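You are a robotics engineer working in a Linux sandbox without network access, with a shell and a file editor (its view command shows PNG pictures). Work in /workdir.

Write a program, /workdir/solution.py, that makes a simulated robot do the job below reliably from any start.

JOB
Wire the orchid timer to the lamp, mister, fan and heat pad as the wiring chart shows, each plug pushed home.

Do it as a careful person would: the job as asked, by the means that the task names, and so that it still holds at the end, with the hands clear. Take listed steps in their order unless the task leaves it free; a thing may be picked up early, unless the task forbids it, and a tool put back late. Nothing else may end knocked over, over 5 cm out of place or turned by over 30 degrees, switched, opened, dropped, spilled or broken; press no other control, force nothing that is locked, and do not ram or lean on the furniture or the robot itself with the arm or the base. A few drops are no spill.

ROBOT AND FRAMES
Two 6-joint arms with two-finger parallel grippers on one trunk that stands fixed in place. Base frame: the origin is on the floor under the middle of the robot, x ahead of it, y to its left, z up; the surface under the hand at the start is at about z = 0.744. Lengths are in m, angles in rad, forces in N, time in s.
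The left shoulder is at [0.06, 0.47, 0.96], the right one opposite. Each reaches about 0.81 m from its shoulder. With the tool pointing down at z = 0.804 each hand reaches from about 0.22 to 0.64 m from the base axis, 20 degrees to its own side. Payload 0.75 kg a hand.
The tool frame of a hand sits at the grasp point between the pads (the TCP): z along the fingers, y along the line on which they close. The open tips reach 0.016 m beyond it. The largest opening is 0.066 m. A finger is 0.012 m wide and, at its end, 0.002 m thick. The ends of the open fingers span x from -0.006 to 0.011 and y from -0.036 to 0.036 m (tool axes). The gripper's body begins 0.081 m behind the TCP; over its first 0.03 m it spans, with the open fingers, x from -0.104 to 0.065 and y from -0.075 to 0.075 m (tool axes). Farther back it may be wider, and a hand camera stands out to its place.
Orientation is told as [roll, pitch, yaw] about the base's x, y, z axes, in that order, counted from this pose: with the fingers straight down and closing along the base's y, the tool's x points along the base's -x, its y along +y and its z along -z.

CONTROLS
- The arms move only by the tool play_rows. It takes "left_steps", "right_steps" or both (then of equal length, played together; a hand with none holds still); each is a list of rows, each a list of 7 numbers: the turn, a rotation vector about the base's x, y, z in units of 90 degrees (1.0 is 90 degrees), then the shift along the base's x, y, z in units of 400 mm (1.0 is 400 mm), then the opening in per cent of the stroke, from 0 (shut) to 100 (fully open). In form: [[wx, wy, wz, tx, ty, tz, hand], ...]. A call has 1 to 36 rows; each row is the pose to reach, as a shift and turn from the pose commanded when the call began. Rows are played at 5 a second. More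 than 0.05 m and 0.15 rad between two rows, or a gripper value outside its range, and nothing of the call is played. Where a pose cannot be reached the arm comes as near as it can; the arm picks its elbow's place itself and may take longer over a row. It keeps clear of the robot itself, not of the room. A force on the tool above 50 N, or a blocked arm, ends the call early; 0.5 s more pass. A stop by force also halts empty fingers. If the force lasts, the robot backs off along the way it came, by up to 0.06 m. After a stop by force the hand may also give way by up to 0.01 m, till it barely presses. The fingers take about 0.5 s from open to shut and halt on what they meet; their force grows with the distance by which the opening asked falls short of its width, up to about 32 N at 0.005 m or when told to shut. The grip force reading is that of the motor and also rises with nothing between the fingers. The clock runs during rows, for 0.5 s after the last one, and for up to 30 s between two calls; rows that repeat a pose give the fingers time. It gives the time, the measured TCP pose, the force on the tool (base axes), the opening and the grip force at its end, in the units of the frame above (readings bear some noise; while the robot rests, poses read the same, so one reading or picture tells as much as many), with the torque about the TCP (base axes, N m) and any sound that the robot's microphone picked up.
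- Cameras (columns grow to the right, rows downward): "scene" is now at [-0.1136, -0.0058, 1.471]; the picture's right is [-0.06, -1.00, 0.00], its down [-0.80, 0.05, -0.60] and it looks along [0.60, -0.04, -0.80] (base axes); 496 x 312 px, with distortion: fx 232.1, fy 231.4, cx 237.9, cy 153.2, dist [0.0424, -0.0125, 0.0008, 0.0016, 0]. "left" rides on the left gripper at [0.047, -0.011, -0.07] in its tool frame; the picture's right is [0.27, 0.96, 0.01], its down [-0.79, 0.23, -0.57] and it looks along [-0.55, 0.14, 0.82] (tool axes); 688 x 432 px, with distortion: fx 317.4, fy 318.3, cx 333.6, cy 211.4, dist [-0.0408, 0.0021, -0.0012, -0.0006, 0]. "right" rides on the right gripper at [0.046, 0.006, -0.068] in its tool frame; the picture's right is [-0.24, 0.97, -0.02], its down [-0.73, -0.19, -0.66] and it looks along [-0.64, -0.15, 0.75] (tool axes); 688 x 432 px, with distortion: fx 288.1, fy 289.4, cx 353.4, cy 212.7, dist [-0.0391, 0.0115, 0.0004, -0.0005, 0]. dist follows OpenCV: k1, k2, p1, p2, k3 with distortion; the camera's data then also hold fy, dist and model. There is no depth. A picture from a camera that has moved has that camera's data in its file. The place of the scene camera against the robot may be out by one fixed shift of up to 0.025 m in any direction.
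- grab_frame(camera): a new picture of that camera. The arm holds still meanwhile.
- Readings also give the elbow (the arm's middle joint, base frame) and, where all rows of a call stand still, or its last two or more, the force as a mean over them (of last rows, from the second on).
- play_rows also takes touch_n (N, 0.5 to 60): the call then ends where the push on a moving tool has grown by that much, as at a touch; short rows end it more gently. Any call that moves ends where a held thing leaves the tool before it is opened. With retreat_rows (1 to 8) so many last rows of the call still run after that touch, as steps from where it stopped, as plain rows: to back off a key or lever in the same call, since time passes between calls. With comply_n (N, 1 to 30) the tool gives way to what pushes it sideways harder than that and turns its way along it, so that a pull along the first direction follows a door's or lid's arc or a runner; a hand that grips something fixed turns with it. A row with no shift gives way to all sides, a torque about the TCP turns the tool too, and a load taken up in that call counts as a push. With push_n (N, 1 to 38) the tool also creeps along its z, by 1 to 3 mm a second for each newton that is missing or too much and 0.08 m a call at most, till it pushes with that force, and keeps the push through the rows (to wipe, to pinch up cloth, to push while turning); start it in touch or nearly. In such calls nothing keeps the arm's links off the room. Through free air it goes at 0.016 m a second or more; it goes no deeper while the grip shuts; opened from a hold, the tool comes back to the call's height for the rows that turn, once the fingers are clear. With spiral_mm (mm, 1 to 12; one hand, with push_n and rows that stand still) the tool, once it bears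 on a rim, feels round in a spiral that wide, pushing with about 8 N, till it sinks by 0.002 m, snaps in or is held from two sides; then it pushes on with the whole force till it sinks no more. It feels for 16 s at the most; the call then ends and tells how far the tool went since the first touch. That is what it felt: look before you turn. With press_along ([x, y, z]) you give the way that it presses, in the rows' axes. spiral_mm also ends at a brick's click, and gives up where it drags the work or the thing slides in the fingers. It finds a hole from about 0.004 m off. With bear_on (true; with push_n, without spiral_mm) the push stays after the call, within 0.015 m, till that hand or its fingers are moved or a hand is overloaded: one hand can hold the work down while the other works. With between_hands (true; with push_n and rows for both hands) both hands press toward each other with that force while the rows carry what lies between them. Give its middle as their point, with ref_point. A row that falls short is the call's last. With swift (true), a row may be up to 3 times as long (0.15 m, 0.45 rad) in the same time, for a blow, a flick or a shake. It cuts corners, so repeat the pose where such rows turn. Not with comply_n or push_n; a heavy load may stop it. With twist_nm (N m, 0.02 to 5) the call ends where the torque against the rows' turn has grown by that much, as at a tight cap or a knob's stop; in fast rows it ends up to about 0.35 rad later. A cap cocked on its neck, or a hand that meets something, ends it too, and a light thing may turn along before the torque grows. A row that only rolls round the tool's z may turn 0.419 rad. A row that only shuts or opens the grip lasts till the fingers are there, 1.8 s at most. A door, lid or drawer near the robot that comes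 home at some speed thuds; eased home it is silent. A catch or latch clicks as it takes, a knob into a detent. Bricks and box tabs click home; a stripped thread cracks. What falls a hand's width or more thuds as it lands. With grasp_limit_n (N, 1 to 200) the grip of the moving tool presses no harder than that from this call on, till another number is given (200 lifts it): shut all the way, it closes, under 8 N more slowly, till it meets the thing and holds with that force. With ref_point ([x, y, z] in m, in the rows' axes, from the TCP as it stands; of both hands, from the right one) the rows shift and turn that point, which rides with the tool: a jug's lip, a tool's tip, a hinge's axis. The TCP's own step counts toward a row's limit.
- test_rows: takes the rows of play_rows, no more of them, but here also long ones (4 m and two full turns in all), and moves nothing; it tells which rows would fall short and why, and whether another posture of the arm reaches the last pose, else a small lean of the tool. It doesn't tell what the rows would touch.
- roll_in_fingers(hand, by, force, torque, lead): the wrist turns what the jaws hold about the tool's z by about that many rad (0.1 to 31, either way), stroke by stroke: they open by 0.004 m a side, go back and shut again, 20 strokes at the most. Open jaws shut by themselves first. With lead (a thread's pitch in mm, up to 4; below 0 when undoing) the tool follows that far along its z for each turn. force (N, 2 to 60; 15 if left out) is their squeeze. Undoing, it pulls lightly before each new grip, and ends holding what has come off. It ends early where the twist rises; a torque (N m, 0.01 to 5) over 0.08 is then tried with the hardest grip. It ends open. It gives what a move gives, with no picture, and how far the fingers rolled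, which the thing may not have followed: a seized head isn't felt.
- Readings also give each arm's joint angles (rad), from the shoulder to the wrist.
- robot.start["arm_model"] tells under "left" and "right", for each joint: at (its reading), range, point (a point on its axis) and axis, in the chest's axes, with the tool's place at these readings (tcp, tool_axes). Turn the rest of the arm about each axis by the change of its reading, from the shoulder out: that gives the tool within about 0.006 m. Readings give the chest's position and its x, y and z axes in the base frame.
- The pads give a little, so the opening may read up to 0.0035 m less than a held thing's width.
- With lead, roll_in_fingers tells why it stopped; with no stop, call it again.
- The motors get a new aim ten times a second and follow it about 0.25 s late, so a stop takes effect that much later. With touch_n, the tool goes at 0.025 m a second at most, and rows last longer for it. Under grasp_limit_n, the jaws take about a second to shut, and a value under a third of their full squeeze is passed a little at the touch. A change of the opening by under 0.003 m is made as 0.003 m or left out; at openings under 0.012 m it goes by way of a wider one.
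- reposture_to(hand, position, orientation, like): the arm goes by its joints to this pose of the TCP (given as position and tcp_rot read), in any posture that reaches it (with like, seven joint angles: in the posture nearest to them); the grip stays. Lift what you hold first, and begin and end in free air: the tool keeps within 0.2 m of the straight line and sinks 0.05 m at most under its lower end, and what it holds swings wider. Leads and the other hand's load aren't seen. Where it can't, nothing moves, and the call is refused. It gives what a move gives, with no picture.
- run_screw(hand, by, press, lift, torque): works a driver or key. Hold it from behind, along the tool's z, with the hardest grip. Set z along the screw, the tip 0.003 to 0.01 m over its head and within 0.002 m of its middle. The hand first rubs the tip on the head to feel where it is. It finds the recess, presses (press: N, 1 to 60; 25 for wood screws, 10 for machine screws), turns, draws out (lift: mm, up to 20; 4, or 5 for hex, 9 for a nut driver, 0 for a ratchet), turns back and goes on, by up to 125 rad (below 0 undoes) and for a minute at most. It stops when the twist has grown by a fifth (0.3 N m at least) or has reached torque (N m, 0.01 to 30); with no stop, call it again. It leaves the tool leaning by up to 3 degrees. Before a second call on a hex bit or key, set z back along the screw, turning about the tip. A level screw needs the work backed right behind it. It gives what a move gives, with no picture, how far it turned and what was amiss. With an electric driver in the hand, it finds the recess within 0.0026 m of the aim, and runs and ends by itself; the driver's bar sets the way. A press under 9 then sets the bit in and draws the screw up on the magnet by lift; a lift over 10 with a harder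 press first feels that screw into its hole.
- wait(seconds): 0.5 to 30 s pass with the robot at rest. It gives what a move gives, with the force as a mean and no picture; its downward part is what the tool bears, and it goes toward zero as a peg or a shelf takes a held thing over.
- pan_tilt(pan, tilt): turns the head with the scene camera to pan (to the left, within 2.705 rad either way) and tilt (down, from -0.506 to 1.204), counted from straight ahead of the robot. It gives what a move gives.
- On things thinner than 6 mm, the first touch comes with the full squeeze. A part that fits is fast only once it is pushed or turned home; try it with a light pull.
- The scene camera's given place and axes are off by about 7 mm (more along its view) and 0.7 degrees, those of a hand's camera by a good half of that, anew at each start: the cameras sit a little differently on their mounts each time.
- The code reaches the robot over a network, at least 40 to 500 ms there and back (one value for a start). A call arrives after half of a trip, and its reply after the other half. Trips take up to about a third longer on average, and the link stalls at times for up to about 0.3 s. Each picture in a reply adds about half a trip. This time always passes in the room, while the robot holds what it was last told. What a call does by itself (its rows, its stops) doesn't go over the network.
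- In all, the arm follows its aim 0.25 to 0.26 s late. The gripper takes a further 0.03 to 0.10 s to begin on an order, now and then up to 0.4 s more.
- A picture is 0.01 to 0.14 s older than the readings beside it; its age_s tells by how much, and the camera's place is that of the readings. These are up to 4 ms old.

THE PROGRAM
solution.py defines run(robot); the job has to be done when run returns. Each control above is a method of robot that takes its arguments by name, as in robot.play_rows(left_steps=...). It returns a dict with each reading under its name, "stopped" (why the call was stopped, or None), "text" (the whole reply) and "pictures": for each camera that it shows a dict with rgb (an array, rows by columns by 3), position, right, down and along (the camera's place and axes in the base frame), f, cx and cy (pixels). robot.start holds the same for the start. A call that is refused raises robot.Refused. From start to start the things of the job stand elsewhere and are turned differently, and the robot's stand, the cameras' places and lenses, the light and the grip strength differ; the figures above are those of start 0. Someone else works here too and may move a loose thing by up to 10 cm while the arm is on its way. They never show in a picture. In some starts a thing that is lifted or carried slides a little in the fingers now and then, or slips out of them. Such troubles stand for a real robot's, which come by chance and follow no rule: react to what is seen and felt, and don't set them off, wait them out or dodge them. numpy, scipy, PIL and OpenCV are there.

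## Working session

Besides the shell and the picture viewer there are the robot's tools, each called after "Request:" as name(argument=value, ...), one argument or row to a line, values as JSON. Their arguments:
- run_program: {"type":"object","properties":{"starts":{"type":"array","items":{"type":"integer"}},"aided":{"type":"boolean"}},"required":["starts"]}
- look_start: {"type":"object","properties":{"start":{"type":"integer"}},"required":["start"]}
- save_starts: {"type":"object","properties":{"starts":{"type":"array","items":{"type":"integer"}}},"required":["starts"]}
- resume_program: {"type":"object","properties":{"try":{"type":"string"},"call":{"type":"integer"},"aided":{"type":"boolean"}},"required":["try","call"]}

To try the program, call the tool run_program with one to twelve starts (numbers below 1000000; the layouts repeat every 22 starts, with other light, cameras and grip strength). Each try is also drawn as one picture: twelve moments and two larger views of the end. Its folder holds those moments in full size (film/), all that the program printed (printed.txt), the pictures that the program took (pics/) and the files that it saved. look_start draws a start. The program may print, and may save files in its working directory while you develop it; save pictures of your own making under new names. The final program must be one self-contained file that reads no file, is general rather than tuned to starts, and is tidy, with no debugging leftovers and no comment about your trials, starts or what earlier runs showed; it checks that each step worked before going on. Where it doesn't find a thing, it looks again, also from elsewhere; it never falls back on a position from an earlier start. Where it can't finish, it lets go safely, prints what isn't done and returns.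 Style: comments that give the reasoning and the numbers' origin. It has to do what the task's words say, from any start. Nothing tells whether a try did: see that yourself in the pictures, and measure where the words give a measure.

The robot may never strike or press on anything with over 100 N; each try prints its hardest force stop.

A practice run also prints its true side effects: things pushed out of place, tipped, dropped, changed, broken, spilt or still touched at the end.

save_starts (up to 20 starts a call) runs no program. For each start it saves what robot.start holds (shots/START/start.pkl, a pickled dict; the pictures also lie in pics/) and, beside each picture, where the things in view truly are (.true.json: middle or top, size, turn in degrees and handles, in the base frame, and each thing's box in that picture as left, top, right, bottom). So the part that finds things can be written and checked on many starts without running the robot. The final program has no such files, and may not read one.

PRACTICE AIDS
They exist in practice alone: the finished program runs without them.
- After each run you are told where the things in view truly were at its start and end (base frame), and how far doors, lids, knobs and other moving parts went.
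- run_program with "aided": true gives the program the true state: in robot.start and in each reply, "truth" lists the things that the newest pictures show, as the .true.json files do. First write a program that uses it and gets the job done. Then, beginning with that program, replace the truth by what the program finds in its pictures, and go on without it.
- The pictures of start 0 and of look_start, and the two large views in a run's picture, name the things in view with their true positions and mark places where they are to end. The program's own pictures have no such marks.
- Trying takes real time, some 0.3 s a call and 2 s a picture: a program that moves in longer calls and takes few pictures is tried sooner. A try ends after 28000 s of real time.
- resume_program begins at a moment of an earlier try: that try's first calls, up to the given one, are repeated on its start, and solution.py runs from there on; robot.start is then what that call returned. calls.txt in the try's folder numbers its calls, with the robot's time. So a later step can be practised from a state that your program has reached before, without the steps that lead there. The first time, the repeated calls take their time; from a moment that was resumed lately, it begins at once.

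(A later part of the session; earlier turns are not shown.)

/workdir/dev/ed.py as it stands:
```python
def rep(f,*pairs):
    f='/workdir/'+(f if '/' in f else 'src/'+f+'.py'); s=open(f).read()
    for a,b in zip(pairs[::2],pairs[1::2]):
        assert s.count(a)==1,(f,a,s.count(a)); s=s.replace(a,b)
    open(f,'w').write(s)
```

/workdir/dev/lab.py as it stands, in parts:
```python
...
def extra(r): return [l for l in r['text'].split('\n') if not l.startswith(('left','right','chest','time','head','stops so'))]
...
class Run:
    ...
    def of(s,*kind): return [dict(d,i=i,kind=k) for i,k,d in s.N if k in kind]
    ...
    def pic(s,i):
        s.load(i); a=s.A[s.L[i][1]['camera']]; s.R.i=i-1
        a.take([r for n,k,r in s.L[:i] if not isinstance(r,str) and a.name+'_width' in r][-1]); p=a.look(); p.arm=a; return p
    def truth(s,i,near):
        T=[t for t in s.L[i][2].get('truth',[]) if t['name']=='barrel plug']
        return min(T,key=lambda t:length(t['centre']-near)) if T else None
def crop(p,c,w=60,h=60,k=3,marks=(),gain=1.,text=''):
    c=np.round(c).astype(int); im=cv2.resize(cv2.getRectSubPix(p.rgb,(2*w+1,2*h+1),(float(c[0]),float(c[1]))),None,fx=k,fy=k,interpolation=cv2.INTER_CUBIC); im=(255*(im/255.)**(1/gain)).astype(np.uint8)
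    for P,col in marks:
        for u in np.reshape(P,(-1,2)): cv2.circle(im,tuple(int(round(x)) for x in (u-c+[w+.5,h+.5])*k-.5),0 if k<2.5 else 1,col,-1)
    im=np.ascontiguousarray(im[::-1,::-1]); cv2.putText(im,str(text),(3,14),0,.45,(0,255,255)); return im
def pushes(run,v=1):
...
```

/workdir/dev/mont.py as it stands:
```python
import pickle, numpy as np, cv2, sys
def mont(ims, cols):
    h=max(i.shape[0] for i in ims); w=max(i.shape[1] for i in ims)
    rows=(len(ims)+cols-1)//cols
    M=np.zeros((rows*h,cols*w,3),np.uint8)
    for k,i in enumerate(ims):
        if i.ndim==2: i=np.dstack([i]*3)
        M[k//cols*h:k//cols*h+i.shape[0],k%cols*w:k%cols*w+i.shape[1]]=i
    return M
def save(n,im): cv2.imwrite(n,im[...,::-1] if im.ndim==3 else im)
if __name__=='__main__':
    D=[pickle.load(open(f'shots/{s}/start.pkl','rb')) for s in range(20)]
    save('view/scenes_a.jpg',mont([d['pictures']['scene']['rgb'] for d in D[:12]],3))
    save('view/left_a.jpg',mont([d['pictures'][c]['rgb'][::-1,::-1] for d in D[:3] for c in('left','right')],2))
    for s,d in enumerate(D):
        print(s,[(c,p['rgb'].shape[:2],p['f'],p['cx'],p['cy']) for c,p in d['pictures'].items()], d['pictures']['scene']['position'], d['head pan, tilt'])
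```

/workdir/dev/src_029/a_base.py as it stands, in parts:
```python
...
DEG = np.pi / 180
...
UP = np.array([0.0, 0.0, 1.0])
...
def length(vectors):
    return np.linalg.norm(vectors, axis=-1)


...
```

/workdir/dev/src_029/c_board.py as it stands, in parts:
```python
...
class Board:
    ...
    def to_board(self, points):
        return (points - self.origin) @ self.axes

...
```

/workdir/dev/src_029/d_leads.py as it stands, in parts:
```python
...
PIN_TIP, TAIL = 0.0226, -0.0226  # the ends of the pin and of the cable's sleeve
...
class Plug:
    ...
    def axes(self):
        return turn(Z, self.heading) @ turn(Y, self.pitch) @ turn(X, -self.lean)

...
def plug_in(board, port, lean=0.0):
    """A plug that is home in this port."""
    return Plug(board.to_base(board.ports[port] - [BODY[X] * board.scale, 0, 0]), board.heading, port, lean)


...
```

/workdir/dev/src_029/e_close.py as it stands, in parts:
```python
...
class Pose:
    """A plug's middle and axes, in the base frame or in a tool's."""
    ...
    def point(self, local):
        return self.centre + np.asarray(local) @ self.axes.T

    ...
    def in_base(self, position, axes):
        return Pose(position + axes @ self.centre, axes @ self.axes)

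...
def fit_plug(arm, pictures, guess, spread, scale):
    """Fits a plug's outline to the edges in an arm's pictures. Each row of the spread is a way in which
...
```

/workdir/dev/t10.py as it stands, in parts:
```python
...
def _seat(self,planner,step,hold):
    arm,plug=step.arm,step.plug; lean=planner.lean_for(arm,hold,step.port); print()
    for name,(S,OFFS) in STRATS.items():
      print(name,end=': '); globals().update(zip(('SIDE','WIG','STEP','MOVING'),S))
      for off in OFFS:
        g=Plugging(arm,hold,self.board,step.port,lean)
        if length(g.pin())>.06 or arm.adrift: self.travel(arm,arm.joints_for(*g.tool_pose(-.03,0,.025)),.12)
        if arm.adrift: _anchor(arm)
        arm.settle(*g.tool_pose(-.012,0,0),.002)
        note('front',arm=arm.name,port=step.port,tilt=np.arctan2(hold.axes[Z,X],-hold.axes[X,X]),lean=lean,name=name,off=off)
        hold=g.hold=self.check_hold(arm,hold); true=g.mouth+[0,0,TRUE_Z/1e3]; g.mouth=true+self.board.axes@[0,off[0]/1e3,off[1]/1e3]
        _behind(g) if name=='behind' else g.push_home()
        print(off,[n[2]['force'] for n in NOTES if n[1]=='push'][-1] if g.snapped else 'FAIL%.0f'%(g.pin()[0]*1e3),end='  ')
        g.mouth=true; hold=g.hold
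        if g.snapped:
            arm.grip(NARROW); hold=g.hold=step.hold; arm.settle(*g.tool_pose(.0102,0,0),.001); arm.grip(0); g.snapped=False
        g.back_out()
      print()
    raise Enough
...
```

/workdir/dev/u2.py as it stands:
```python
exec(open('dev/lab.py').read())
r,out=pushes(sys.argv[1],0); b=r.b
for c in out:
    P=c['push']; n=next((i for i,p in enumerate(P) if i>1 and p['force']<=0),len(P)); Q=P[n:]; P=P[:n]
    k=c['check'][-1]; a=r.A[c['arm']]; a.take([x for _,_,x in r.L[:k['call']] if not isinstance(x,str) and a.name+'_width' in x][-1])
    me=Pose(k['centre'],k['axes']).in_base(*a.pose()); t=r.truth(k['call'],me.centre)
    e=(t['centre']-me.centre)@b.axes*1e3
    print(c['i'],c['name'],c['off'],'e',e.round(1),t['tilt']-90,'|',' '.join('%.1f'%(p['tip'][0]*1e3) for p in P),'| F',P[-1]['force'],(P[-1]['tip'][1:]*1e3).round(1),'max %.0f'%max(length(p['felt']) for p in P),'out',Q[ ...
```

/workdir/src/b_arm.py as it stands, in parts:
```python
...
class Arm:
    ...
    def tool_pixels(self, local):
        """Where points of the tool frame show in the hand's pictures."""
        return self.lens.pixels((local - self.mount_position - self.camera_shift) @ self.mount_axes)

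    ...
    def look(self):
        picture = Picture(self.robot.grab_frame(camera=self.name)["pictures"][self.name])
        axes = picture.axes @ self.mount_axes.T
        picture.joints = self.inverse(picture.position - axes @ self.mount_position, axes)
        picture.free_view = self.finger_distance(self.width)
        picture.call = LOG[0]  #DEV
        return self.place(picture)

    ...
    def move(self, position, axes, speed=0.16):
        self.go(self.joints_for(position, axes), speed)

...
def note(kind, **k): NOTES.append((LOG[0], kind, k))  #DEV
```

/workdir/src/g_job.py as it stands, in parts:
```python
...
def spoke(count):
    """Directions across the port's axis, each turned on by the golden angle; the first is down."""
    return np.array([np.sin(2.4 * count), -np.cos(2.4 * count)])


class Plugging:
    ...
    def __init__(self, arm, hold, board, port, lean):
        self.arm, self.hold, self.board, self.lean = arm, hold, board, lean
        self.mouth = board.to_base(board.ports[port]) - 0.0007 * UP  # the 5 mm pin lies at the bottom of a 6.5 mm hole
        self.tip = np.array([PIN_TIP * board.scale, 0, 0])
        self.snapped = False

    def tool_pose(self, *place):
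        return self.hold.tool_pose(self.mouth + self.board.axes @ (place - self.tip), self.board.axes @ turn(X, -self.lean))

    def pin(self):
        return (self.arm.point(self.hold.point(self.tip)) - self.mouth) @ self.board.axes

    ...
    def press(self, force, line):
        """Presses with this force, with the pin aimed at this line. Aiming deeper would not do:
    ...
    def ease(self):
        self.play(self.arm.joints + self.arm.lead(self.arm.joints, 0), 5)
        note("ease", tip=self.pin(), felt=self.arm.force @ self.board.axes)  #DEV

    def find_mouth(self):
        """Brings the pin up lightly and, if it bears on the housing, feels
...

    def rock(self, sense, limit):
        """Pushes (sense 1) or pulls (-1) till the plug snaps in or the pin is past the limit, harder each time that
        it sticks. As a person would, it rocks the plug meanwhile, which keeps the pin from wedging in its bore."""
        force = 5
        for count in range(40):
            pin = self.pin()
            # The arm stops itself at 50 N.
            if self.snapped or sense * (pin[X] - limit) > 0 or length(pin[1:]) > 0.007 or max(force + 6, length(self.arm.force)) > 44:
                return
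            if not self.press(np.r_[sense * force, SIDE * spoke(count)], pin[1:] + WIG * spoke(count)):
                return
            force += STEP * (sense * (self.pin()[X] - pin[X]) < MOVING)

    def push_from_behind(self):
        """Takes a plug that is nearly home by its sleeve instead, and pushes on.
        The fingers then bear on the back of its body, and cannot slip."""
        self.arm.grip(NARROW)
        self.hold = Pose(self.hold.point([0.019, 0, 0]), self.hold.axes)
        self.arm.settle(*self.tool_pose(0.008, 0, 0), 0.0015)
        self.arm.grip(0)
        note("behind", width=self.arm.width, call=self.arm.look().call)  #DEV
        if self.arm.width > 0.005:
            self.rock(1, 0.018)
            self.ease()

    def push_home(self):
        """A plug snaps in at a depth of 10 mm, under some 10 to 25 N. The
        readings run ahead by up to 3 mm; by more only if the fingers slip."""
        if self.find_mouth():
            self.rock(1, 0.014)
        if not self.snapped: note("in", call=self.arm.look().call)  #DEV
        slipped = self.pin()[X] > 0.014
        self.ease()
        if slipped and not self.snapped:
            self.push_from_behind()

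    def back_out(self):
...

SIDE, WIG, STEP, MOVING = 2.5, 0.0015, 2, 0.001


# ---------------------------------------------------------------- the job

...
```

Request:
resume_program(
  try="029_start52",
  call=292,
  aided=true,
)

```text
start 52: the program ran to its end; ended at 846 s after 320 calls; force stops 0; side effects: none; picture: runs/033_start52/film.png
truly, at the start (base frame, m): black lead middle [0.364, 0.349, 0.738]; barrel plug middle [0.488, 0.296, 0.742], turned 32.0 degrees; barrel plug middle [0.338, 0.207, 0.742], turned 20.0 degrees; black lead middle [0.336, 0.036, 0.738]; barrel plug middle [0.378, 0.14, 0.742], turned 143.0 degrees; barrel plug middle [0.453, 0.083, 0.742], turned 91.0 degrees; black lead middle [0.31, -0.053, 0.739]; barrel plug middle [0.397, 0.038, 0.742], turned 116.0 degrees; barrel plug middle [0.443, -0.085, 0.742], turned 91.0 degrees; black lead middle [0.271, -0.196, 0.738]; barrel plug middle [0.382, -0.191, 0.742], turned 83.0 degrees; barrel plug middle [0.383, -0.261, 0.742], turned 70.0 degrees
truly, at the end (base frame, m): black lead middle [0.443, 0.188, 0.758]; barrel plug middle [0.53, 0.337, 0.77], turned 90.0 degrees; barrel plug middle [0.524, 0.036, 0.769], turned 89.0 degrees; black lead middle [0.414, 0.129, 0.749]; barrel plug middle [0.525, 0.202, 0.77], turned 89.0 degrees; barrel plug middle [0.524, 0.073, 0.769], turned 89.0 degrees; black lead middle [0.41, -0.102, 0.75]; barrel plug middle [0.523, -0.039, 0.769], turned 90.0 degrees; barrel plug middle [0.522, -0.168, 0.769], turned 89.0 degrees; black lead middle [0.437, -0.151, 0.752]; barrel plug middle [0.524, -0.002, 0.77], turned 91.0 degrees; barrel plug middle [0.52, -0.303, 0.765], turned 88.0 degrees; perch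 middle [0.364, 0.541, 0.753], turned -56.0 degrees; perch middle [0.393, 0.498, 0.753], turned -56.0 degrees; perch middle [0.335, 0.584, 0.753], turned -56.0 degrees; perch block middle [0.36, 0.57, 0.745], turned -56.0 degrees
21 r 7; 
a: (0, 0) 11.0  (0, 2.5) 11.0  (0, -2.5) 23.0  (2.5, 0) FAIL18  (-2.5, 0) 9.0  
small: (0, 0) 9.0  (0, 2.5) 11.0  (0, -2.5) 11.0  (2.5, 0) 11.0  (-2.5, 0) 11.0  
big: (0, 0) FAIL7  Looking again: a plug slipped in the fingers.
enough
```

```bash
cd /workdir && python3 dev/u2.py 033s52; cat > /tmp/a.py <<'E'
exec(open('dev/lab.py').read())
r,out=pushes('033s52',0)
for c in (out[3],out[10]):
    print('--'); 
    for p in c['push'][:22]: print(p['i'],p['force'],(p['tip']*1e3).round(1),p['felt'].round(),p['steer'][1:].round(1),extra(r.L[p['i']][2]))
print([(d['i'],d['kind'],d.get('width')) for d in r.of('in','behind')])
ims=[]
for d in r.of('in','behind')+r.of('check')[-1:]:
    p=r.pic(d['call']); ims.append(crop(p,p.arm.tool_pixels(np.array([0,0,.01])),80,80,2,gain=1.6,text=d['kind']+str(d['i'])))
cv2.imwrite('view/a.png',np.hstack(ims)[...,::-1])
E
python3 /tmp/a.py | cut -c1-200
```

```text
30 a (0, 0) e [-0.9  2.8  4. ] 2 | -1.6 1.7 3.3 4.1 5.4 6.0 6.9 8.9 10.8 | F 11.0 [-0.2 -1.9] max 21 out -7.0 [ 1. -1. -2.]
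51 a (0, 2.5) e [-0.6  2.7  3.6] 2 | -1.6 0.6 1.7 1.8 1.9 2.0 2.0 4.0 4.7 6.0 6.7 6.9 9.5 10.7 | F 11.0 [ 0.2 -4.9] max 23 out -7.0 [ 0. -4. -4.]
76 a (0, -2.5) e [-0.5  2.9  3.6] 3 | -1.9 1.5 2.8 3.3 3.3 3.9 3.9 6.3 6.9 7.3 8.2 9.0 9.8 15.2 | F 23.0 [ 0.  -0.1] max 30 out -7.0 [-2. -4. -4.]
102 a (2.5, 0) e [-0.4  2.9  4. ] 3 | -1.5 1.5 2.1 3.0 3.0 6.5 7.0 7.6 8.9 8.8 9.1 10.3 10.4 11.8 12.4 13.0 15.9 8.0 8.3 9.0 10.6 10.8 12.8 13.0 14.9 17.2 17.9 | F 15.0 [-1.6 -6.9] max 34 out -7.0 [ 5. 15. -8.]
142 a (-2.5, 0) e [-1.5  3.   5.1] 14 | -2.1 0.3 2.8 3.1 5.4 6.5 7.3 10.5 | F 9.0 [ 2.2 -2.6] max 22 out -7.0 [-4. -5. -5.]
162 small (0, 0) e [-0.4  3.1  4.6] 1 | -0.7 2.1 4.7 5.9 7.0 7.4 7.5 9.5 10.1 | F 9.0 [ 0.1 -3.1] max 23 out -7.0 [ 1.  0. -2.]
184 small (0, 2.5) e [-0.3  2.9  4.1] 4 | -0.3 1.7 1.8 2.2 3.7 4.1 6.1 6.4 6.6 10.2 | F 11.0 [-0.1 -3.8] max 19 out -7.0 [ 0. -1. -3.]
206 small (0, -2.5) e [-0.1  3.   4.3] 2 | -1.3 1.5 2.8 3.1 3.1 5.6 7.0 7.5 8.8 10.7 | F 11.0 [ 0.  -0.4] max 25 out -7.0 [ 2.  2. -1.]
226 small (2.5, 0) e [-0.5  3.   3.3] 4 | -0.4 1.6 2.5 4.4 5.4 5.8 6.0 6.2 9.1 10.3 | F 11.0 [-2.3 -1.3] max 19 out -7.0 [ 1. -0. -2.]
248 small (-2.5, 0) e [-0.5  2.5  3.8] 2 | -1.5 1.5 2.5 3.5 5.0 5.7 6.5 7.9 10.7 | F 11.0 [ 2.5 -1.4] max 20 out -5.0 [-2. -2. -4.]
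272 big (0, 0) e [-0.1  2.6  4.2] 2 | -0.6 1.8 2.5 3.9 5.2 6.2 7.3 7.3 8.2 8.0 8.2 8.9 8.8 10.1 11.8 11.9 14.5 | F 21.0 [ 0.2 -7.3] max 32 out -5.0 [-3.  3. -8.]
--
105 0.0 [-1.5  0.1  0.1] [-7. -3.  1.] [0.1 0. ] []
106 1.0 [ 1.5 -0.1  0.4] [-7. -2.  2.] [ 0.1 -0. ] []
107 2.0 [ 2.1 -0.1 -0.9] [-10.  -2.   4.] [ 0.1 -0.2] []
108 5.0 [ 3.  -0.6 -3.1] [-16.  -5.   9.] [ 0.  -2.5] []
109 7.0 [ 3.  -0.5 -3.4] [-22.  -8.   6.] [1.7 1.8] []
110 9.0 [ 6.5 -2.4 -3.5] [-4.  5.  2.] [-2.5 -0.2] []
111 9.0 [ 7.  -2.2 -4.3] [-22.  -7.   9.] [ 2.  -1.5] []
112 11.0 [ 7.6 -2.5 -4.3] [-18.  -2.  -7.] [-0.4  2.5] []
113 13.0 [ 8.9 -2.5 -5.1] [-28.  -2.  10.] [-1.3 -2.1] []
114 13.0 [ 8.8 -2.4 -5.4] [-26.  -7.   4.] [2.4 0.6] []
115 15.0 [ 9.1 -2.5 -5.4] [-5.  7. -5.] [-2.2  1.2] []
116 17.0 [10.3 -2.3 -5.8] [-29.  -5.   9.] [ 0.9 -2.3] []
117 17.0 [10.4 -2.3 -5.8] [-27.  -4.  -2.] [1.  2.3] []
118 19.0 [11.8 -2.4 -6. ] [-22.   1.   8.] [-2.3 -1.1] []
119 19.0 [12.4 -2.2 -6.1] [-32.  -9.   7.] [ 2.4 -0.7] []
120 21.0 [13.  -2.6 -6.2] [-26.  -1.  -2.] [-1.3  2.2] []
121 23.0 [15.9 -2.3 -5.8] [-31.  -2.   6.] [-0.5 -2.4] []
128 5.0 [ 8.  -0.6 -3.7] [-13.  -1.   6.] [ 0.  -2.5] []
129 7.0 [ 8.3  0.2 -4.3] [-20.  -5.   3.] [1.7 1.8] []
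130 9.0 [ 9.   0.6 -4.8] [-18.   1.   8.] [-2.5 -0.2] []
131 11.0 [10.6  0.3 -5.4] [-23.  -8.   8.] [ 2.  -1.5] []
132 11.0 [10.8 -0.1 -5.5] [-22.  -4.   0.] [-0.4  2.5] []
--
275 0.0 [-0.6 -0.7 -0. ] [-6. -2.  2.] [-0.  -0.2] []
276 1.0 [1.8 0.2 0.1] [-6. -2.  1.] [ 0.2 -0.2] []
277 2.0 [2.5 0.3 0.2] [-7. -2.  3.] [ 0.1 -0.2] []
278 5.0 [ 3.9 -0.2 -2.1] [-10.  -2.   7.] [ 0.  -3.5] []
279 5.0 [ 5.2  0.3 -1.6] [-15.  -7.   2.] [2.4 2.6] []
280 5.0 [ 6.2 -0.2 -1.8] [-6.  4.  6.] [-3.5 -0.3] []
281 7.0 [ 7.3  0.3 -4.3] [-22.  -9.   7.] [ 2.8 -2.1] []
282 7.0 [ 7.3  0.2 -4.3] [-12.  -1.  -5.] [-0.6  3.4] []
283 9.0 [ 8.2  0.4 -5.5] [-12.   1.  11.] [-1.9 -3. ] []
284 11.0 [ 8.   0.6 -5.5] [-25. -10.   6.] [3.4 0.9] []
285 13.0 [ 8.2  0.4 -5.6] [-23.  -0.  -2.] [-3.1  1.6] []
286 15.0 [ 8.9  0.1 -6.9] [-27.  -6.  10.] [ 1.2 -3.3] []
287 17.0 [ 8.8  0.2 -6.5] [-22.  -4.  -7.] [1.3 3.2] []
288 19.0 [10.1 -0.  -6.7] [-19.   3.   7.] [-3.2 -1.5] []
289 19.0 [11.8  0.2 -6.9] [-30.  -9.   7.] [ 3.3 -1. ] []
290 19.0 [11.9  0.1 -6.9] [-22.  -1. -12.] [-1.8  3. ] []
291 21.0 [14.5  0.2 -7.3] [-28.  -1.   8.] [-0.7 -3.4] []
298 -5.0 [-3.2  3.5 -8.4] [3. 1. 4.] [ 0.  -3.5] []
[(122, 'in', None), (127, 'behind', 0.012), (292, 'in', None), (297, 'behind', 0.0)]Traceback (most recent call last):
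  File "/workdir/dev/u2.py", line 8, in <module>
    print(c['i'],c['name'],c['off'],'e',e.round(1),t['tilt']-90,'|',' '.join('%.1f'%(p['tip'][0]*1e3) for p in P),'| F',P[-1]['force'],(P[-1]['tip'][1:]*1e3).round(1),'max %.0f'%max(length(p['felt']) for p in P),'out',Q[-1]['force'] if Q else '',(Q[-1]['tip']*1e3).round() if Q else '')
                                                                                                                        ~^^^^
IndexError: list index out of range
```

View /workdir/view/a.png

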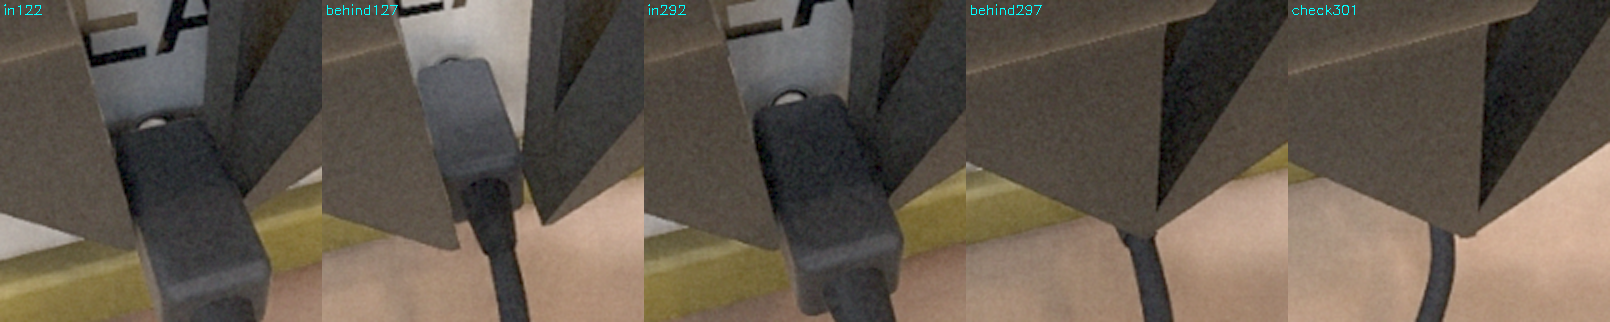

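```bash
cd /workdir; cat src/e_close.py | sed -n 25,106p; cat > dev/u3.py <<'E'
exec(open('dev/lab.py').read())
for run in ('029s52','029s63','033s52'):
    r,out=pushes(run,0); b=r.b
    for d in r.of('in'):
        c=[c for c in out if c['i']<=d['i']][-1]; k=c['check'][-1]; p=r.pic(d['call']); a=p.arm; tip=[q for q in c['push'] if q['i']<=d['i']][-1]['tip']
        h=Pose(k['centre'],k['axes']); h=Pose(h.point([min(.009-tip[0],0),0,0]),h.axes); pr=h.in_base(*a.pose(p.joints))
        pose,share=fit_plug(a,[p],pr,np.diag([0.003,0.0003,0.002,0.005,0.12,0.005]),b.scale)
        t=r.truth(d['call'],pose.centre)
        print(run,d['i'],'share %.2f'%share,'pitch %.1f true %d'%(np.arcsin(pose.axes[2,0])/DEG,t['tilt']-90),'read',(tip*1e3).round(1),'seen tip',((b.to_board(pose.point([PIN_TIP*b.scale,0,0]))-b.ports[c['port']])*1e3).round(1),t['centre'])
E
python3 dev/u3.py
```

```text
        """The heading and the pitch of the plug's axis."""
        x, y, z = self.axes[:, X]
        return np.arctan2(y, x), -np.arcsin(z)

    def tool_pose(self, centre, axes):
        """Where the tool that has this hold must be to give the plug that pose."""
        axes = axes @ np.swapaxes(self.axes, -1, -2)
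        return centre - apply(axes, self.centre), axes


def plug_outline(picture, pose, scale):
    """Points of the plug's frame that lie on its outline in the picture, and the outward
    normals there. Its black parts are the body, with edges rounded by 1.2 mm, and the conical sleeve."""
    ball = grid(*[[-1, -0.4, 0.4, 1]] * 3)
    body = grid(*[[-1, 1]] * 3)[:, None] * (BODY - 0.0012) + 0.0013 * ball / length(ball)[:, None]
    ring = turn(X, np.arange(0, 360, 15) * DEG)[..., Y]
    sleeve = np.vstack([0.0042 * ring - [BODY[X], 0, 0], 0.00275 * ring + [TAIL, 0, 0]])
    hulls = []
    for corners in (scale * body.reshape(-1, 3), scale * sleeve):
        pixels = picture.project(pose.point(corners)).astype(np.float32)
        order = cv2.convexHull(pixels, returnPoints=False)[:, 0]
        hulls.append((corners[order], pixels[order]))
    points, normals = [], []
    for (corners, pixels), (_, other) in zip(hulls, hulls[::-1]):
        for i, side in enumerate(pixels - np.roll(pixels, 1, 0)):
            for share in np.arange(1, length(side), 2) / length(side):
                if cv2.pointPolygonTest(other, tuple(pixels[i] - share * side), True) < -4:
                    points.append(corners[i] + share * (corners[i - 1] - corners[i]))
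                    normals.append(side[::-1] * [1, -1] / length(side))
    points, normals = np.reshape(points, (-1, 3)), np.reshape(normals, (-1, 2))
    clear_of_cable = points[:, X] > scale * TAIL + 0.001
    return points[clear_of_cable], normals[clear_of_cable]


def likely_changes(arm, pictures, guess, spread, scale):
    """Changes to the guess, in units of the spread, that explain the dark shapes in the
    pictures better and better. The best of many random poses breed the next ones."""
    best = np.zeros((150, 6))
    yield best[0]
    darks = [np.where(picture.free_view > 1, arm.darkness(picture, length(picture.position - guess.centre)), 0.5)
             for picture in pictures]
    for jitter in (1.2, 0.6, 0.4, 0.3, 0.2, 0.1):
        changes = np.random.normal(np.repeat(best, 40, 0), jitter)
        poses = guess.moved(changes @ spread)
        scores = np.mean([plug_scores(*view, poses.centre, poses.axes, scale) for view in zip(pictures, darks)], 0)
        best = changes[np.argsort(0.004 * length(changes) ** 2 - scores)[:40]]
        yield best[0]


def fit_plug(arm, pictures, guess, spread, scale):
    """Fits a plug's outline to the edges in an arm's pictures. Each row of the spread is a way in which
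    the guess may be off, as a shift and a turn. Returns the pose and the share of the outline found."""
    # What is round a plug is brighter than it, or more colourful.
    images = [blur(picture.value + np.ptp(picture.rgb, axis=2), 0.7) for picture in pictures]

    def misses(change):
        pose = guess.moved(change @ spread)
        return np.concatenate([((picture.project(pose.point(points)) - edges) * normals).sum(1) - arm.glare
                               for picture, points, normals, edges in matches])

    def residuals(change):
        miss = misses(change)
        return np.r_[change, weight * miss / (1 + (3 * miss / reach) ** 2) ** 0.4]

    fits = []
    for change in likely_changes(arm, pictures, guess, spread, scale):
        for reach in (8, 5, 3, 3):
            pose, matches, weights = guess.moved(change @ spread), [], []
            for picture, image in zip(pictures, images):
                points, normals = plug_outline(picture, pose, scale)
                pixels = picture.project(pose.point(points))
                shown = sample(picture.free_view, pixels + 2 * normals) > 2
                edges, contrast = find_edges(image, pixels[shown], normals[shown], reach)
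                matches.append((picture, points[shown], normals[shown], edges))
                weights.append(np.clip(4 * contrast / (sample(image, edges) + 10) - 0.5, 0, 1))
            weight = np.concatenate(weights)
            change = optimize.least_squares(residuals, change, method="lm").x
        share = weight @ (abs(misses(change)) < 1.2) / (len(weight) + 1)
        fits.append((share - 0.01 * change @ change, guess.moved(change @ spread), share))
        if share > 0.93:
            break
    return max(fits, key=lambda fit: fit[0])[1:]
029s52 326 share 0.69 pitch -2.2 true -7 read [17.4  0.2  1.3] seen tip [ 8.2 -0.1  0.2] [0.52, -0.303, 0.772]
029s52 374 share 0.74 pitch -3.4 true -8 read [15.9  0.3  1.7] seen tip [ 8.3 -0.1  0.2] [0.52, -0.303, 0.773]
029s52 437 share 0.83 pitch -1.5 true -7 read [18.6  0.2  1.6] seen tip [8.  0.2 0.4] [0.52, -0.303, 0.772]
029s63 107 share 0.95 pitch 3.2 true -2 read [ 8.4  0.2 -1.6] seen tip [ 9.3 -0.2 -1.8] [0.506, -0.133, 0.768]
029s63 204 share 0.97 pitch 6.2 true 0 read [ 4.7  0.7 -1.3] seen tip [ 5.4  0.6 -0.6] [0.503, -0.131, 0.768]
029s63 256 share 0.99 pitch 1.8 true -2 read [ 8.9  0.3 -1.4] seen tip [ 9.9 -0.2 -1.9] [0.507, -0.133, 0.768]
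029s63 444 share 0.97 pitch 2.5 true -2 read [ 9.7  0.7 -1.3] seen tip [10.5  0.  -1.8] [0.513, -0.094, 0.768]
029s63 510 share 0.97 pitch 0.1 true -3 read [ 8.6  0.2 -1. ] seen tip [ 9.  0. -2.] [0.512, -0.094, 0.768]
029s63 572 share 0.96 pitch 0.4 true -5 read [ 8.2  0.3 -0.2] seen tip [ 9.  -0.3 -2.2] [0.512, -0.093, 0.769]
029s63 635 share 0.97 pitch -1.2 true -5 read [ 8.   0.4 -0.2] seen tip [ 8.9 -0.1 -2.5] [0.511, -0.094, 0.769]
029s63 698 share 0.96 pitch 3.2 true -2 read [ 8.   1.  -1.7] seen tip [ 9.2  0.7 -1.8] [0.512, -0.094, 0.768]
029s63 796 share 0.93 pitch 4.4 true -1 read [ 5.   0.7 -0.7] seen tip [ 6.1  0.4 -1.3] [0.497, -0.17, 0.768]
033s52 122 share 0.76 pitch 11.2 true 9 read [15.9 -2.3 -5.8] seen tip [ 8.1 -0.  -1.9] [0.52, -0.303, 0.767]
033s52 292 share 0.82 pitch 14.6 true 13 read [14.5  0.2 -7.3] seen tip [ 8.1  0.2 -1.4] [0.52, -0.303, 0.766]
```

```bash
cd /workdir && cat > /tmp/e.py <<'E'
exec(open('dev/ed.py').read())
rep('g_job','''            if not self.press(np.r_[sense * force, SIDE * spoke(count)], pin[1:] + WIG * spoke(count)):
                return
''','''            # Sideways the hand can follow the pin. Up and down the plug pivots between the pads, so it follows only half.
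            line = pin[1:] * [1, FOLLOW] + WIG * spoke(count)
            if not self.press(np.r_[sense * force, np.clip(SIDE * (line - pin[1:]), -3, 3)], line):
                return
''','SIDE, WIG, STEP, MOVING = 2.5, 0.0015, 2, 0.001','SIDE, WIG, STEP, MOVING, FOLLOW = 1500, 0.0012, 1.5, 0.001, 0.6',
'''        if slipped and not self.snapped:
            self.push_from_behind()
''','','''        slipped = self.pin()[X] > 0.014
''','')
E
python3 /tmp/e.py; sed -i "s/'MOVING')/'MOVING','FOLLOW')/" dev/t10.py; sed -i 's/^for c in out:/for c in [c for c in out if c["push"]]:/' dev/u2.py; cat > dev/t10a.py <<'E'

TRUE_Z=-1
O=[(0,0),(0,2.5),(0,-2),(2.5,1),(-2.5,1)]
STRATS=dict(a=((1500,.0012,1.5,.001,.6),O),b=((1500,.0012,1.5,.001,.8),O),c=((1000,.002,1.5,.001,.5),O))
E
python3 dev/resume.py 1 029s52:314 dev/t10.py dev/t10a.py
```

```text
1930 lines
029s52 call 292
```

Request:
resume_program(
  try="029_start52",
  call=292,
  aided=true,
)

```text
start 52: the program ran to its end; ended at 884 s after 394 calls; force stops 2, the hardest at 50 N; side effects: none; picture: runs/034_start52/film.png
truly, at the start (base frame, m): black lead middle [0.364, 0.349, 0.738]; barrel plug middle [0.488, 0.296, 0.742], turned 32.0 degrees; barrel plug middle [0.338, 0.207, 0.742], turned 20.0 degrees; black lead middle [0.336, 0.036, 0.738]; barrel plug middle [0.378, 0.14, 0.742], turned 143.0 degrees; barrel plug middle [0.453, 0.083, 0.742], turned 91.0 degrees; black lead middle [0.31, -0.053, 0.739]; barrel plug middle [0.397, 0.038, 0.742], turned 116.0 degrees; barrel plug middle [0.443, -0.085, 0.742], turned 91.0 degrees; black lead middle [0.271, -0.196, 0.738]; barrel plug middle [0.382, -0.191, 0.742], turned 83.0 degrees; barrel plug middle [0.383, -0.261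, 0.742], turned 70.0 degrees
truly, at the end (base frame, m): black lead middle [0.443, 0.188, 0.758]; barrel plug middle [0.53, 0.337, 0.77], turned 90.0 degrees; barrel plug middle [0.524, 0.036, 0.769], turned 89.0 degrees; black lead middle [0.414, 0.129, 0.749]; barrel plug middle [0.525, 0.202, 0.77], turned 89.0 degrees; barrel plug middle [0.524, 0.073, 0.769], turned 89.0 degrees; black lead middle [0.41, -0.102, 0.751]; barrel plug middle [0.523, -0.039, 0.769], turned 90.0 degrees; barrel plug middle [0.522, -0.168, 0.769], turned 89.0 degrees; black lead middle [0.376, -0.074, 0.746]; barrel plug middle [0.524, -0.002, 0.77], turned 91.0 degrees; barrel plug middle [0.383, -0.245, 0.742], turned 22.0 degrees; perch middle [0.364, 0.541, 0.753], turned -56.0 degrees; perch middle [0.393, 0.498, 0.753], turned -56.0 degrees; perch middle [0.335, 0.584, 0.753], turned -56.0 degrees; perch block middle [0.36, 0.57, 0.745], turned -56.0 degrees
19 r 7; 
a: (0, 0) 9.5  (0, 2.5) 11.0  (0, -2) 18.5  (2.5, 1) 9.5  (-2.5, 1) 9.5  
b: (0, 0) 9.5  (0, 2.5) 8.0  (0, -2) FAIL16  (2.5, 1) FAIL4  (-2.5, 1) FAIL4  
c: (0, 0) FAIL4  (0, 2.5) FAIL4  (0, -2) FAIL6  (2.5, 1) FAIL4  (-2.5, 1) FAIL6  
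enough
```

```bash
cd /workdir && python3 dev/u2.py 034s52 | cut -c1-250 | head -10; cat > /tmp/a.py <<'E'
exec(open('dev/lab.py').read())
r,out=pushes('034s52',0)
for c in (out[7],):
    print('--'); 
    for p in c['push'][:22]: print(p['i'],p['force'],(p['tip']*1e3).round(1),p['felt'].round(),p['steer'][1:].round(1),extra(r.L[p['i']][2]))
ims=[]
for d in r.of('in')[:2]+[out[8]['check'][0],out[0]['check'][0]]:
    p=r.pic(d['call']); ims.append(crop(p,p.arm.tool_pixels(np.array([0,0,.01])),80,80,2,gain=1.6,text=d['kind']+str(d['i']))); t=r.truth(d['call'],plug_in(r.b,7).centre); print(d['i'],t['centre'],t['tilt'],t['yaw'])
cv2.imwrite('view/a.png',np.hstack(ims)[...,::-1])
E
python3 /tmp/a.py | cut -c1-200
```

```text
28 a (0, 0) e [-0.7  2.3  4.1] 1 | -1.4 0.6 3.3 4.5 5.1 6.9 6.9 7.0 9.4 11.0 | F 9.5 [ 0.1 -0.6] max 20 out -6.5 [-1. -2. -4.]
50 a (0, 2.5) e [-0.4  2.9  4.3] -1 | -1.5 0.8 2.1 2.8 3.1 3.3 5.8 5.9 7.0 8.6 9.8 | F 11.0 [ 0.2 -1.6] max 18 out -6.5 [ 1. -1. -3.]
72 a (0, -2) e [-0.9  3.1  5. ] -2 | -1.6 1.0 3.5 4.0 4.5 7.9 8.1 8.4 8.9 8.8 9.2 10.1 10.2 13.0 14.4 | F 18.5 [ 0.1 -0.4] max 27 out -6.5 [-7. 11. -5.]
100 a (2.5, 1) e [-0.6  3.1  4.2] 3 | -1.7 1.5 2.9 3.7 4.1 5.9 8.2 8.6 11.0 | F 9.5 [-2.4 -1.7] max 19 out -9.5 [-5.  8. -4.]
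125 a (-2.5, 1) e [-0.8  2.   4.1] 1 | -1.7 1.6 2.6 4.4 5.2 5.4 6.7 6.7 8.7 10.7 | F 9.5 [ 2.7 -1.3] max 19 out -6.5 [-8. 10. -4.]
149 b (0, 0) e [-0.8  3.1  4.4] 0 | 0.3 2.9 4.3 5.0 6.8 7.1 7.2 10.9 | F 9.5 [ 0.1 -0.7] max 21 out -6.5 [-0. -1. -4.]
170 b (0, 2.5) e [-0.8  3.1  4.3] 2 | -2.9 -0.8 1.7 2.7 3.8 3.7 5.1 6.2 6.6 9.1 9.5 | F 8.0 [ 0.  -2.9] max 18 out -6.5 [-6.  5. -5.]
192 b (0, -2) e [-1.1  3.   4.4] 1 | -1.8 1.8 3.3 3.7 3.6 3.9 4.5 7.2 7.9 8.5 8.9 9.2 9.1 10.5 12.0 12.1 13.0 15.7 | F 21.5 [ 0.4 -1.4] max 33 out -6.5 [ 6. 13. -4.]
218 b (2.5, 1) e [-1.1  2.7  4.8] 7 | -1.8 1.7 2.3 3.8 4.1 4.7 4.7 4.6 4.8 4.8 4.8 5.1 5.0 5.1 5.0 5.1 5.1 5.1 5.2 4.4 | F 27.5 [-2.2 -1.6] max 43 out -5.0 [-3.  3. -6.]
248 b (-2.5, 1) e [-0.7  2.7  4.9] -1 | -2.9 0.3 2.0 3.2 4.2 4.6 4.5 4.5 4.8 4.6 4.7 4.7 4.5 4.7 4.6 | F 18.5 [ 2.5 -1.8] max 45 out -5.0 [-4.  4. -6.]
--
195 0.0 [-1.8  0.7 -0.1] [-6. -2.  2.] [-0.   0.3] []
196 1.0 [ 1.8 -1.2  1.9] [-5. -2.  2.] [-0.2  0.4] []
197 2.0 [ 3.3 -0.6  0.3] [-9. -5.  4.] [ 0.2 -0.6] []
198 5.0 [ 3.7 -0.3 -0.4] [-15.  -3.   9.] [ 0.  -1.9] []
199 6.5 [ 3.6 -0.3 -0.4] [-18.  -6.   5.] [1.2 1.5] []
200 8.0 [ 3.9 -0.3 -0.6] [-17.   0.   8.] [-1.8 -0. ] []
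201 9.5 [ 4.5 -0.5 -2.4] [-25.  -7.   8.] [ 1.4 -0.9] []
202 11.0 [ 7.2  0.4 -1.4] [-10.   1. -10.] [-0.3  2.5] []
203 11.0 [ 7.9  0.2 -1.6] [-23.  -3.   7.] [-1.  -1.1] []
204 12.5 [ 8.5  0.2 -1.7] [-24.  -7.   3.] [1.7 1. ] []
205 14.0 [ 8.9  0.1 -1.9] [-8.  5. -3.] [-1.6  1.3] []
206 15.5 [ 9.2  0.3 -2. ] [-26.  -4.   8.] [ 0.6 -1.1] []
207 17.0 [ 9.1  0.3 -1.8] [-25.  -3.  -2.] [0.7 2.3] []
208 18.5 [10.5  0.2 -1.9] [-20.   2.   5.] [-1.6 -0.2] []
209 18.5 [12.   0.4 -1.8] [-31.  -7.   5.] [1.7 0. ] []
210 18.5 [12.1  0.4 -1.9] [-29.  -3.   0.] [-0.9  2.1] []
211 20.0 [13.   0.1 -2.3] [-32.  -4.   7.] [-0.4 -1.2] []
212 21.5 [15.7  0.4 -1.4] [-31.  -6.   2.] [1.5 1.7] []
215 -5.0 [15.3 -0.  -2.9] [11.  2. -5.] [ 0.  -0.8] []
216 -6.5 [ 6.1 13.  -3.9] [ 4.  1. -7.] [1.2 2.2] []
213 [0.52, -0.303, 0.767] 97 89.0
241 [0.517, -0.303, 0.77] 88 89.0
219 [0.492, -0.303, 0.772] 97 89.0
29 [0.5, -0.304, 0.77] 91 89.0
```

View /workdir/view/a.png

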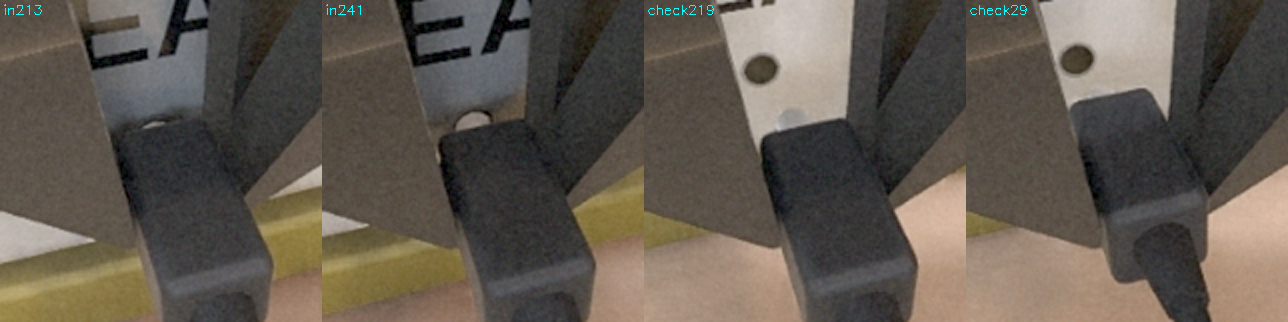

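```bash
cd /workdir; cat > /tmp/e.py <<'E'
exec(open('dev/ed.py').read())
s=open('src/g_job.py').read()
a=s.index('    def rock(self'); b=s.index('# ---------------------------------------------------------------- the job')
s=s[:a]+'''    def rock(self, sense, limit):
        """Pushes (sense 1) or pulls (-1) till the plug snaps in or the pin is past the limit, harder each time that
        it sticks. As a person would, it rocks the plug meanwhile, which keeps the pin from wedging in its bore."""
        force = 5
        for count in range(40):
            pin = self.pin()
            if self.snapped or sense * (pin[X] - limit) > 0 or length(pin[1:]) > 0.007:
                return
            # Sideways the hand follows the pin. Up and down the plug can pivot between the pads, so it follows only half.
            line = pin[1:] * [1, 0.5] + 0.0012 * spoke(count)
            aside = np.clip(1500 * (line - pin[1:]), -3, 3)
            # The arm stops itself at a reading of 50 N, which includes its joints' friction.
            if force > 36 or length(self.arm.force) > 45 or not self.press(np.r_[sense * force, aside], line):
                return
            force += 1.5 * (sense * (self.pin()[X] - pin[X]) < 0.001)

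    def push_home(self):
        """A plug snaps in at a depth of 10 mm, under some 10 to 25 N. The
        readings run ahead by up to 3 mm; by more only if the fingers slip."""
        if self.find_mouth():
            self.rock(1, 0.015)
        if not self.snapped: note("in", call=self.arm.look().call)  #DEV
        self.ease()

    def back_out(self):
        self.rock(-1, 0.002)
        self.arm.move(*self.tool_pose(min(self.pin()[X], -0.015), 0, 0), 0.05)


'''+s[b:]
s=s.replace("- 0.0007 * UP  # the 5","- 0.0008 * UP  # the 5")
open('src/g_job.py','w').write(s)
E
python3 /tmp/e.py; cat dev/q10.py | head -20; python3 dev/q10.py 029s53:199,225,250,286,308,486
```

```text
exec(open('dev/lab.py').read())
# as-run surveys with the step that followed
ims=[]; R={}
for arg in sys.argv[1:]:
    run,ii=arg.split(':'); r=Run(run)
    for i in map(int,ii.split(',')):
        d=[d for d in r.of('survey') if d['i']==i][0]; S=Survey.__new__(Survey); S.board=b=r.b; S.V=[(r.A[n],r.pic(c)) for n,c in d['views']]
        k=.0012; im=ortho(S,k,(.02,-.27),(.42,-.42)); px=lambda P:((np.array([.42,.02])-b.to_board(P)[...,1::-1])/k).round().astype(np.int32)
        col=iter([(255,0,0),(0,200,0),(0,100,255),(255,0,255)]+[(0,255,255)]*9)
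        for j,p in enumerate(d['plugs']):
            if p[3]<j: continue
            c=next(col); cv2.polylines(im,[px(p[5])],False,c)
            for e in(p,d['plugs'][p[3]]): cv2.polylines(im,[px(Plug(*e[:2]).to_base([[-.013,.008,0],[.013,.008,0],[.023,0,0],[.013,-.008,0],[-.013,-.008,0]]))],True,c)
        st=[s for s in r.of('step') if i<=s['i']<i+8]
        for s in st: cv2.arrowedLine(im,tuple(map(int,px(s['grasp']))),tuple(map(int,px(b.to_base(b.ports[s['port']]) if s['direct'] else s['spot'][0]))),(255,255,255))
        cv2.putText(im,'%s %d'%(run,i),(3,230),0,.5,(0,0,255)); ims.append(im)
save('view/a.png',mont(ims,2))Traceback (most recent call last):
  File "/workdir/dev/q10.py", line 7, in <module>
    d=[d for d in r.of('survey') if d['i']==i][0]; S=Survey.__new__(Survey); S.board=b=r.b; S.V=[(r.A[n],r.pic(c)) for n,c in d['views']]
      ~~~~~~~~~~~~~~~~~~~~~~~~~~~~~~~~~~~~~~~~^^^
IndexError: list index out of range
```

View /workdir/view/a.png

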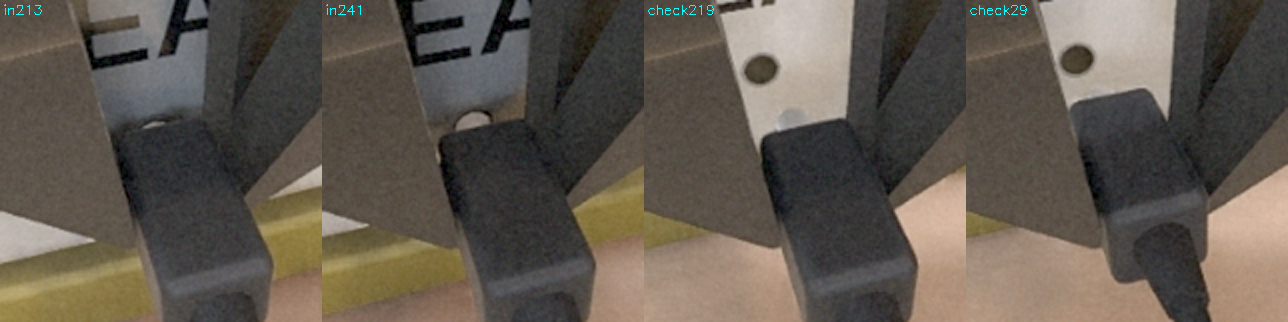

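```bash
cd /workdir && sed -i "s/if d\['i'\]==i\]\[0\]; S=/if d['i']<=i][-1]; i=d['i']; S=/" dev/q10.py && python3 dev/q10.py 029s53:199,225,250,286,308,486; grep -c "def rock" src/g_job.py; grep -c push_from_behind src/g_job.py
```

```text
1
0
```

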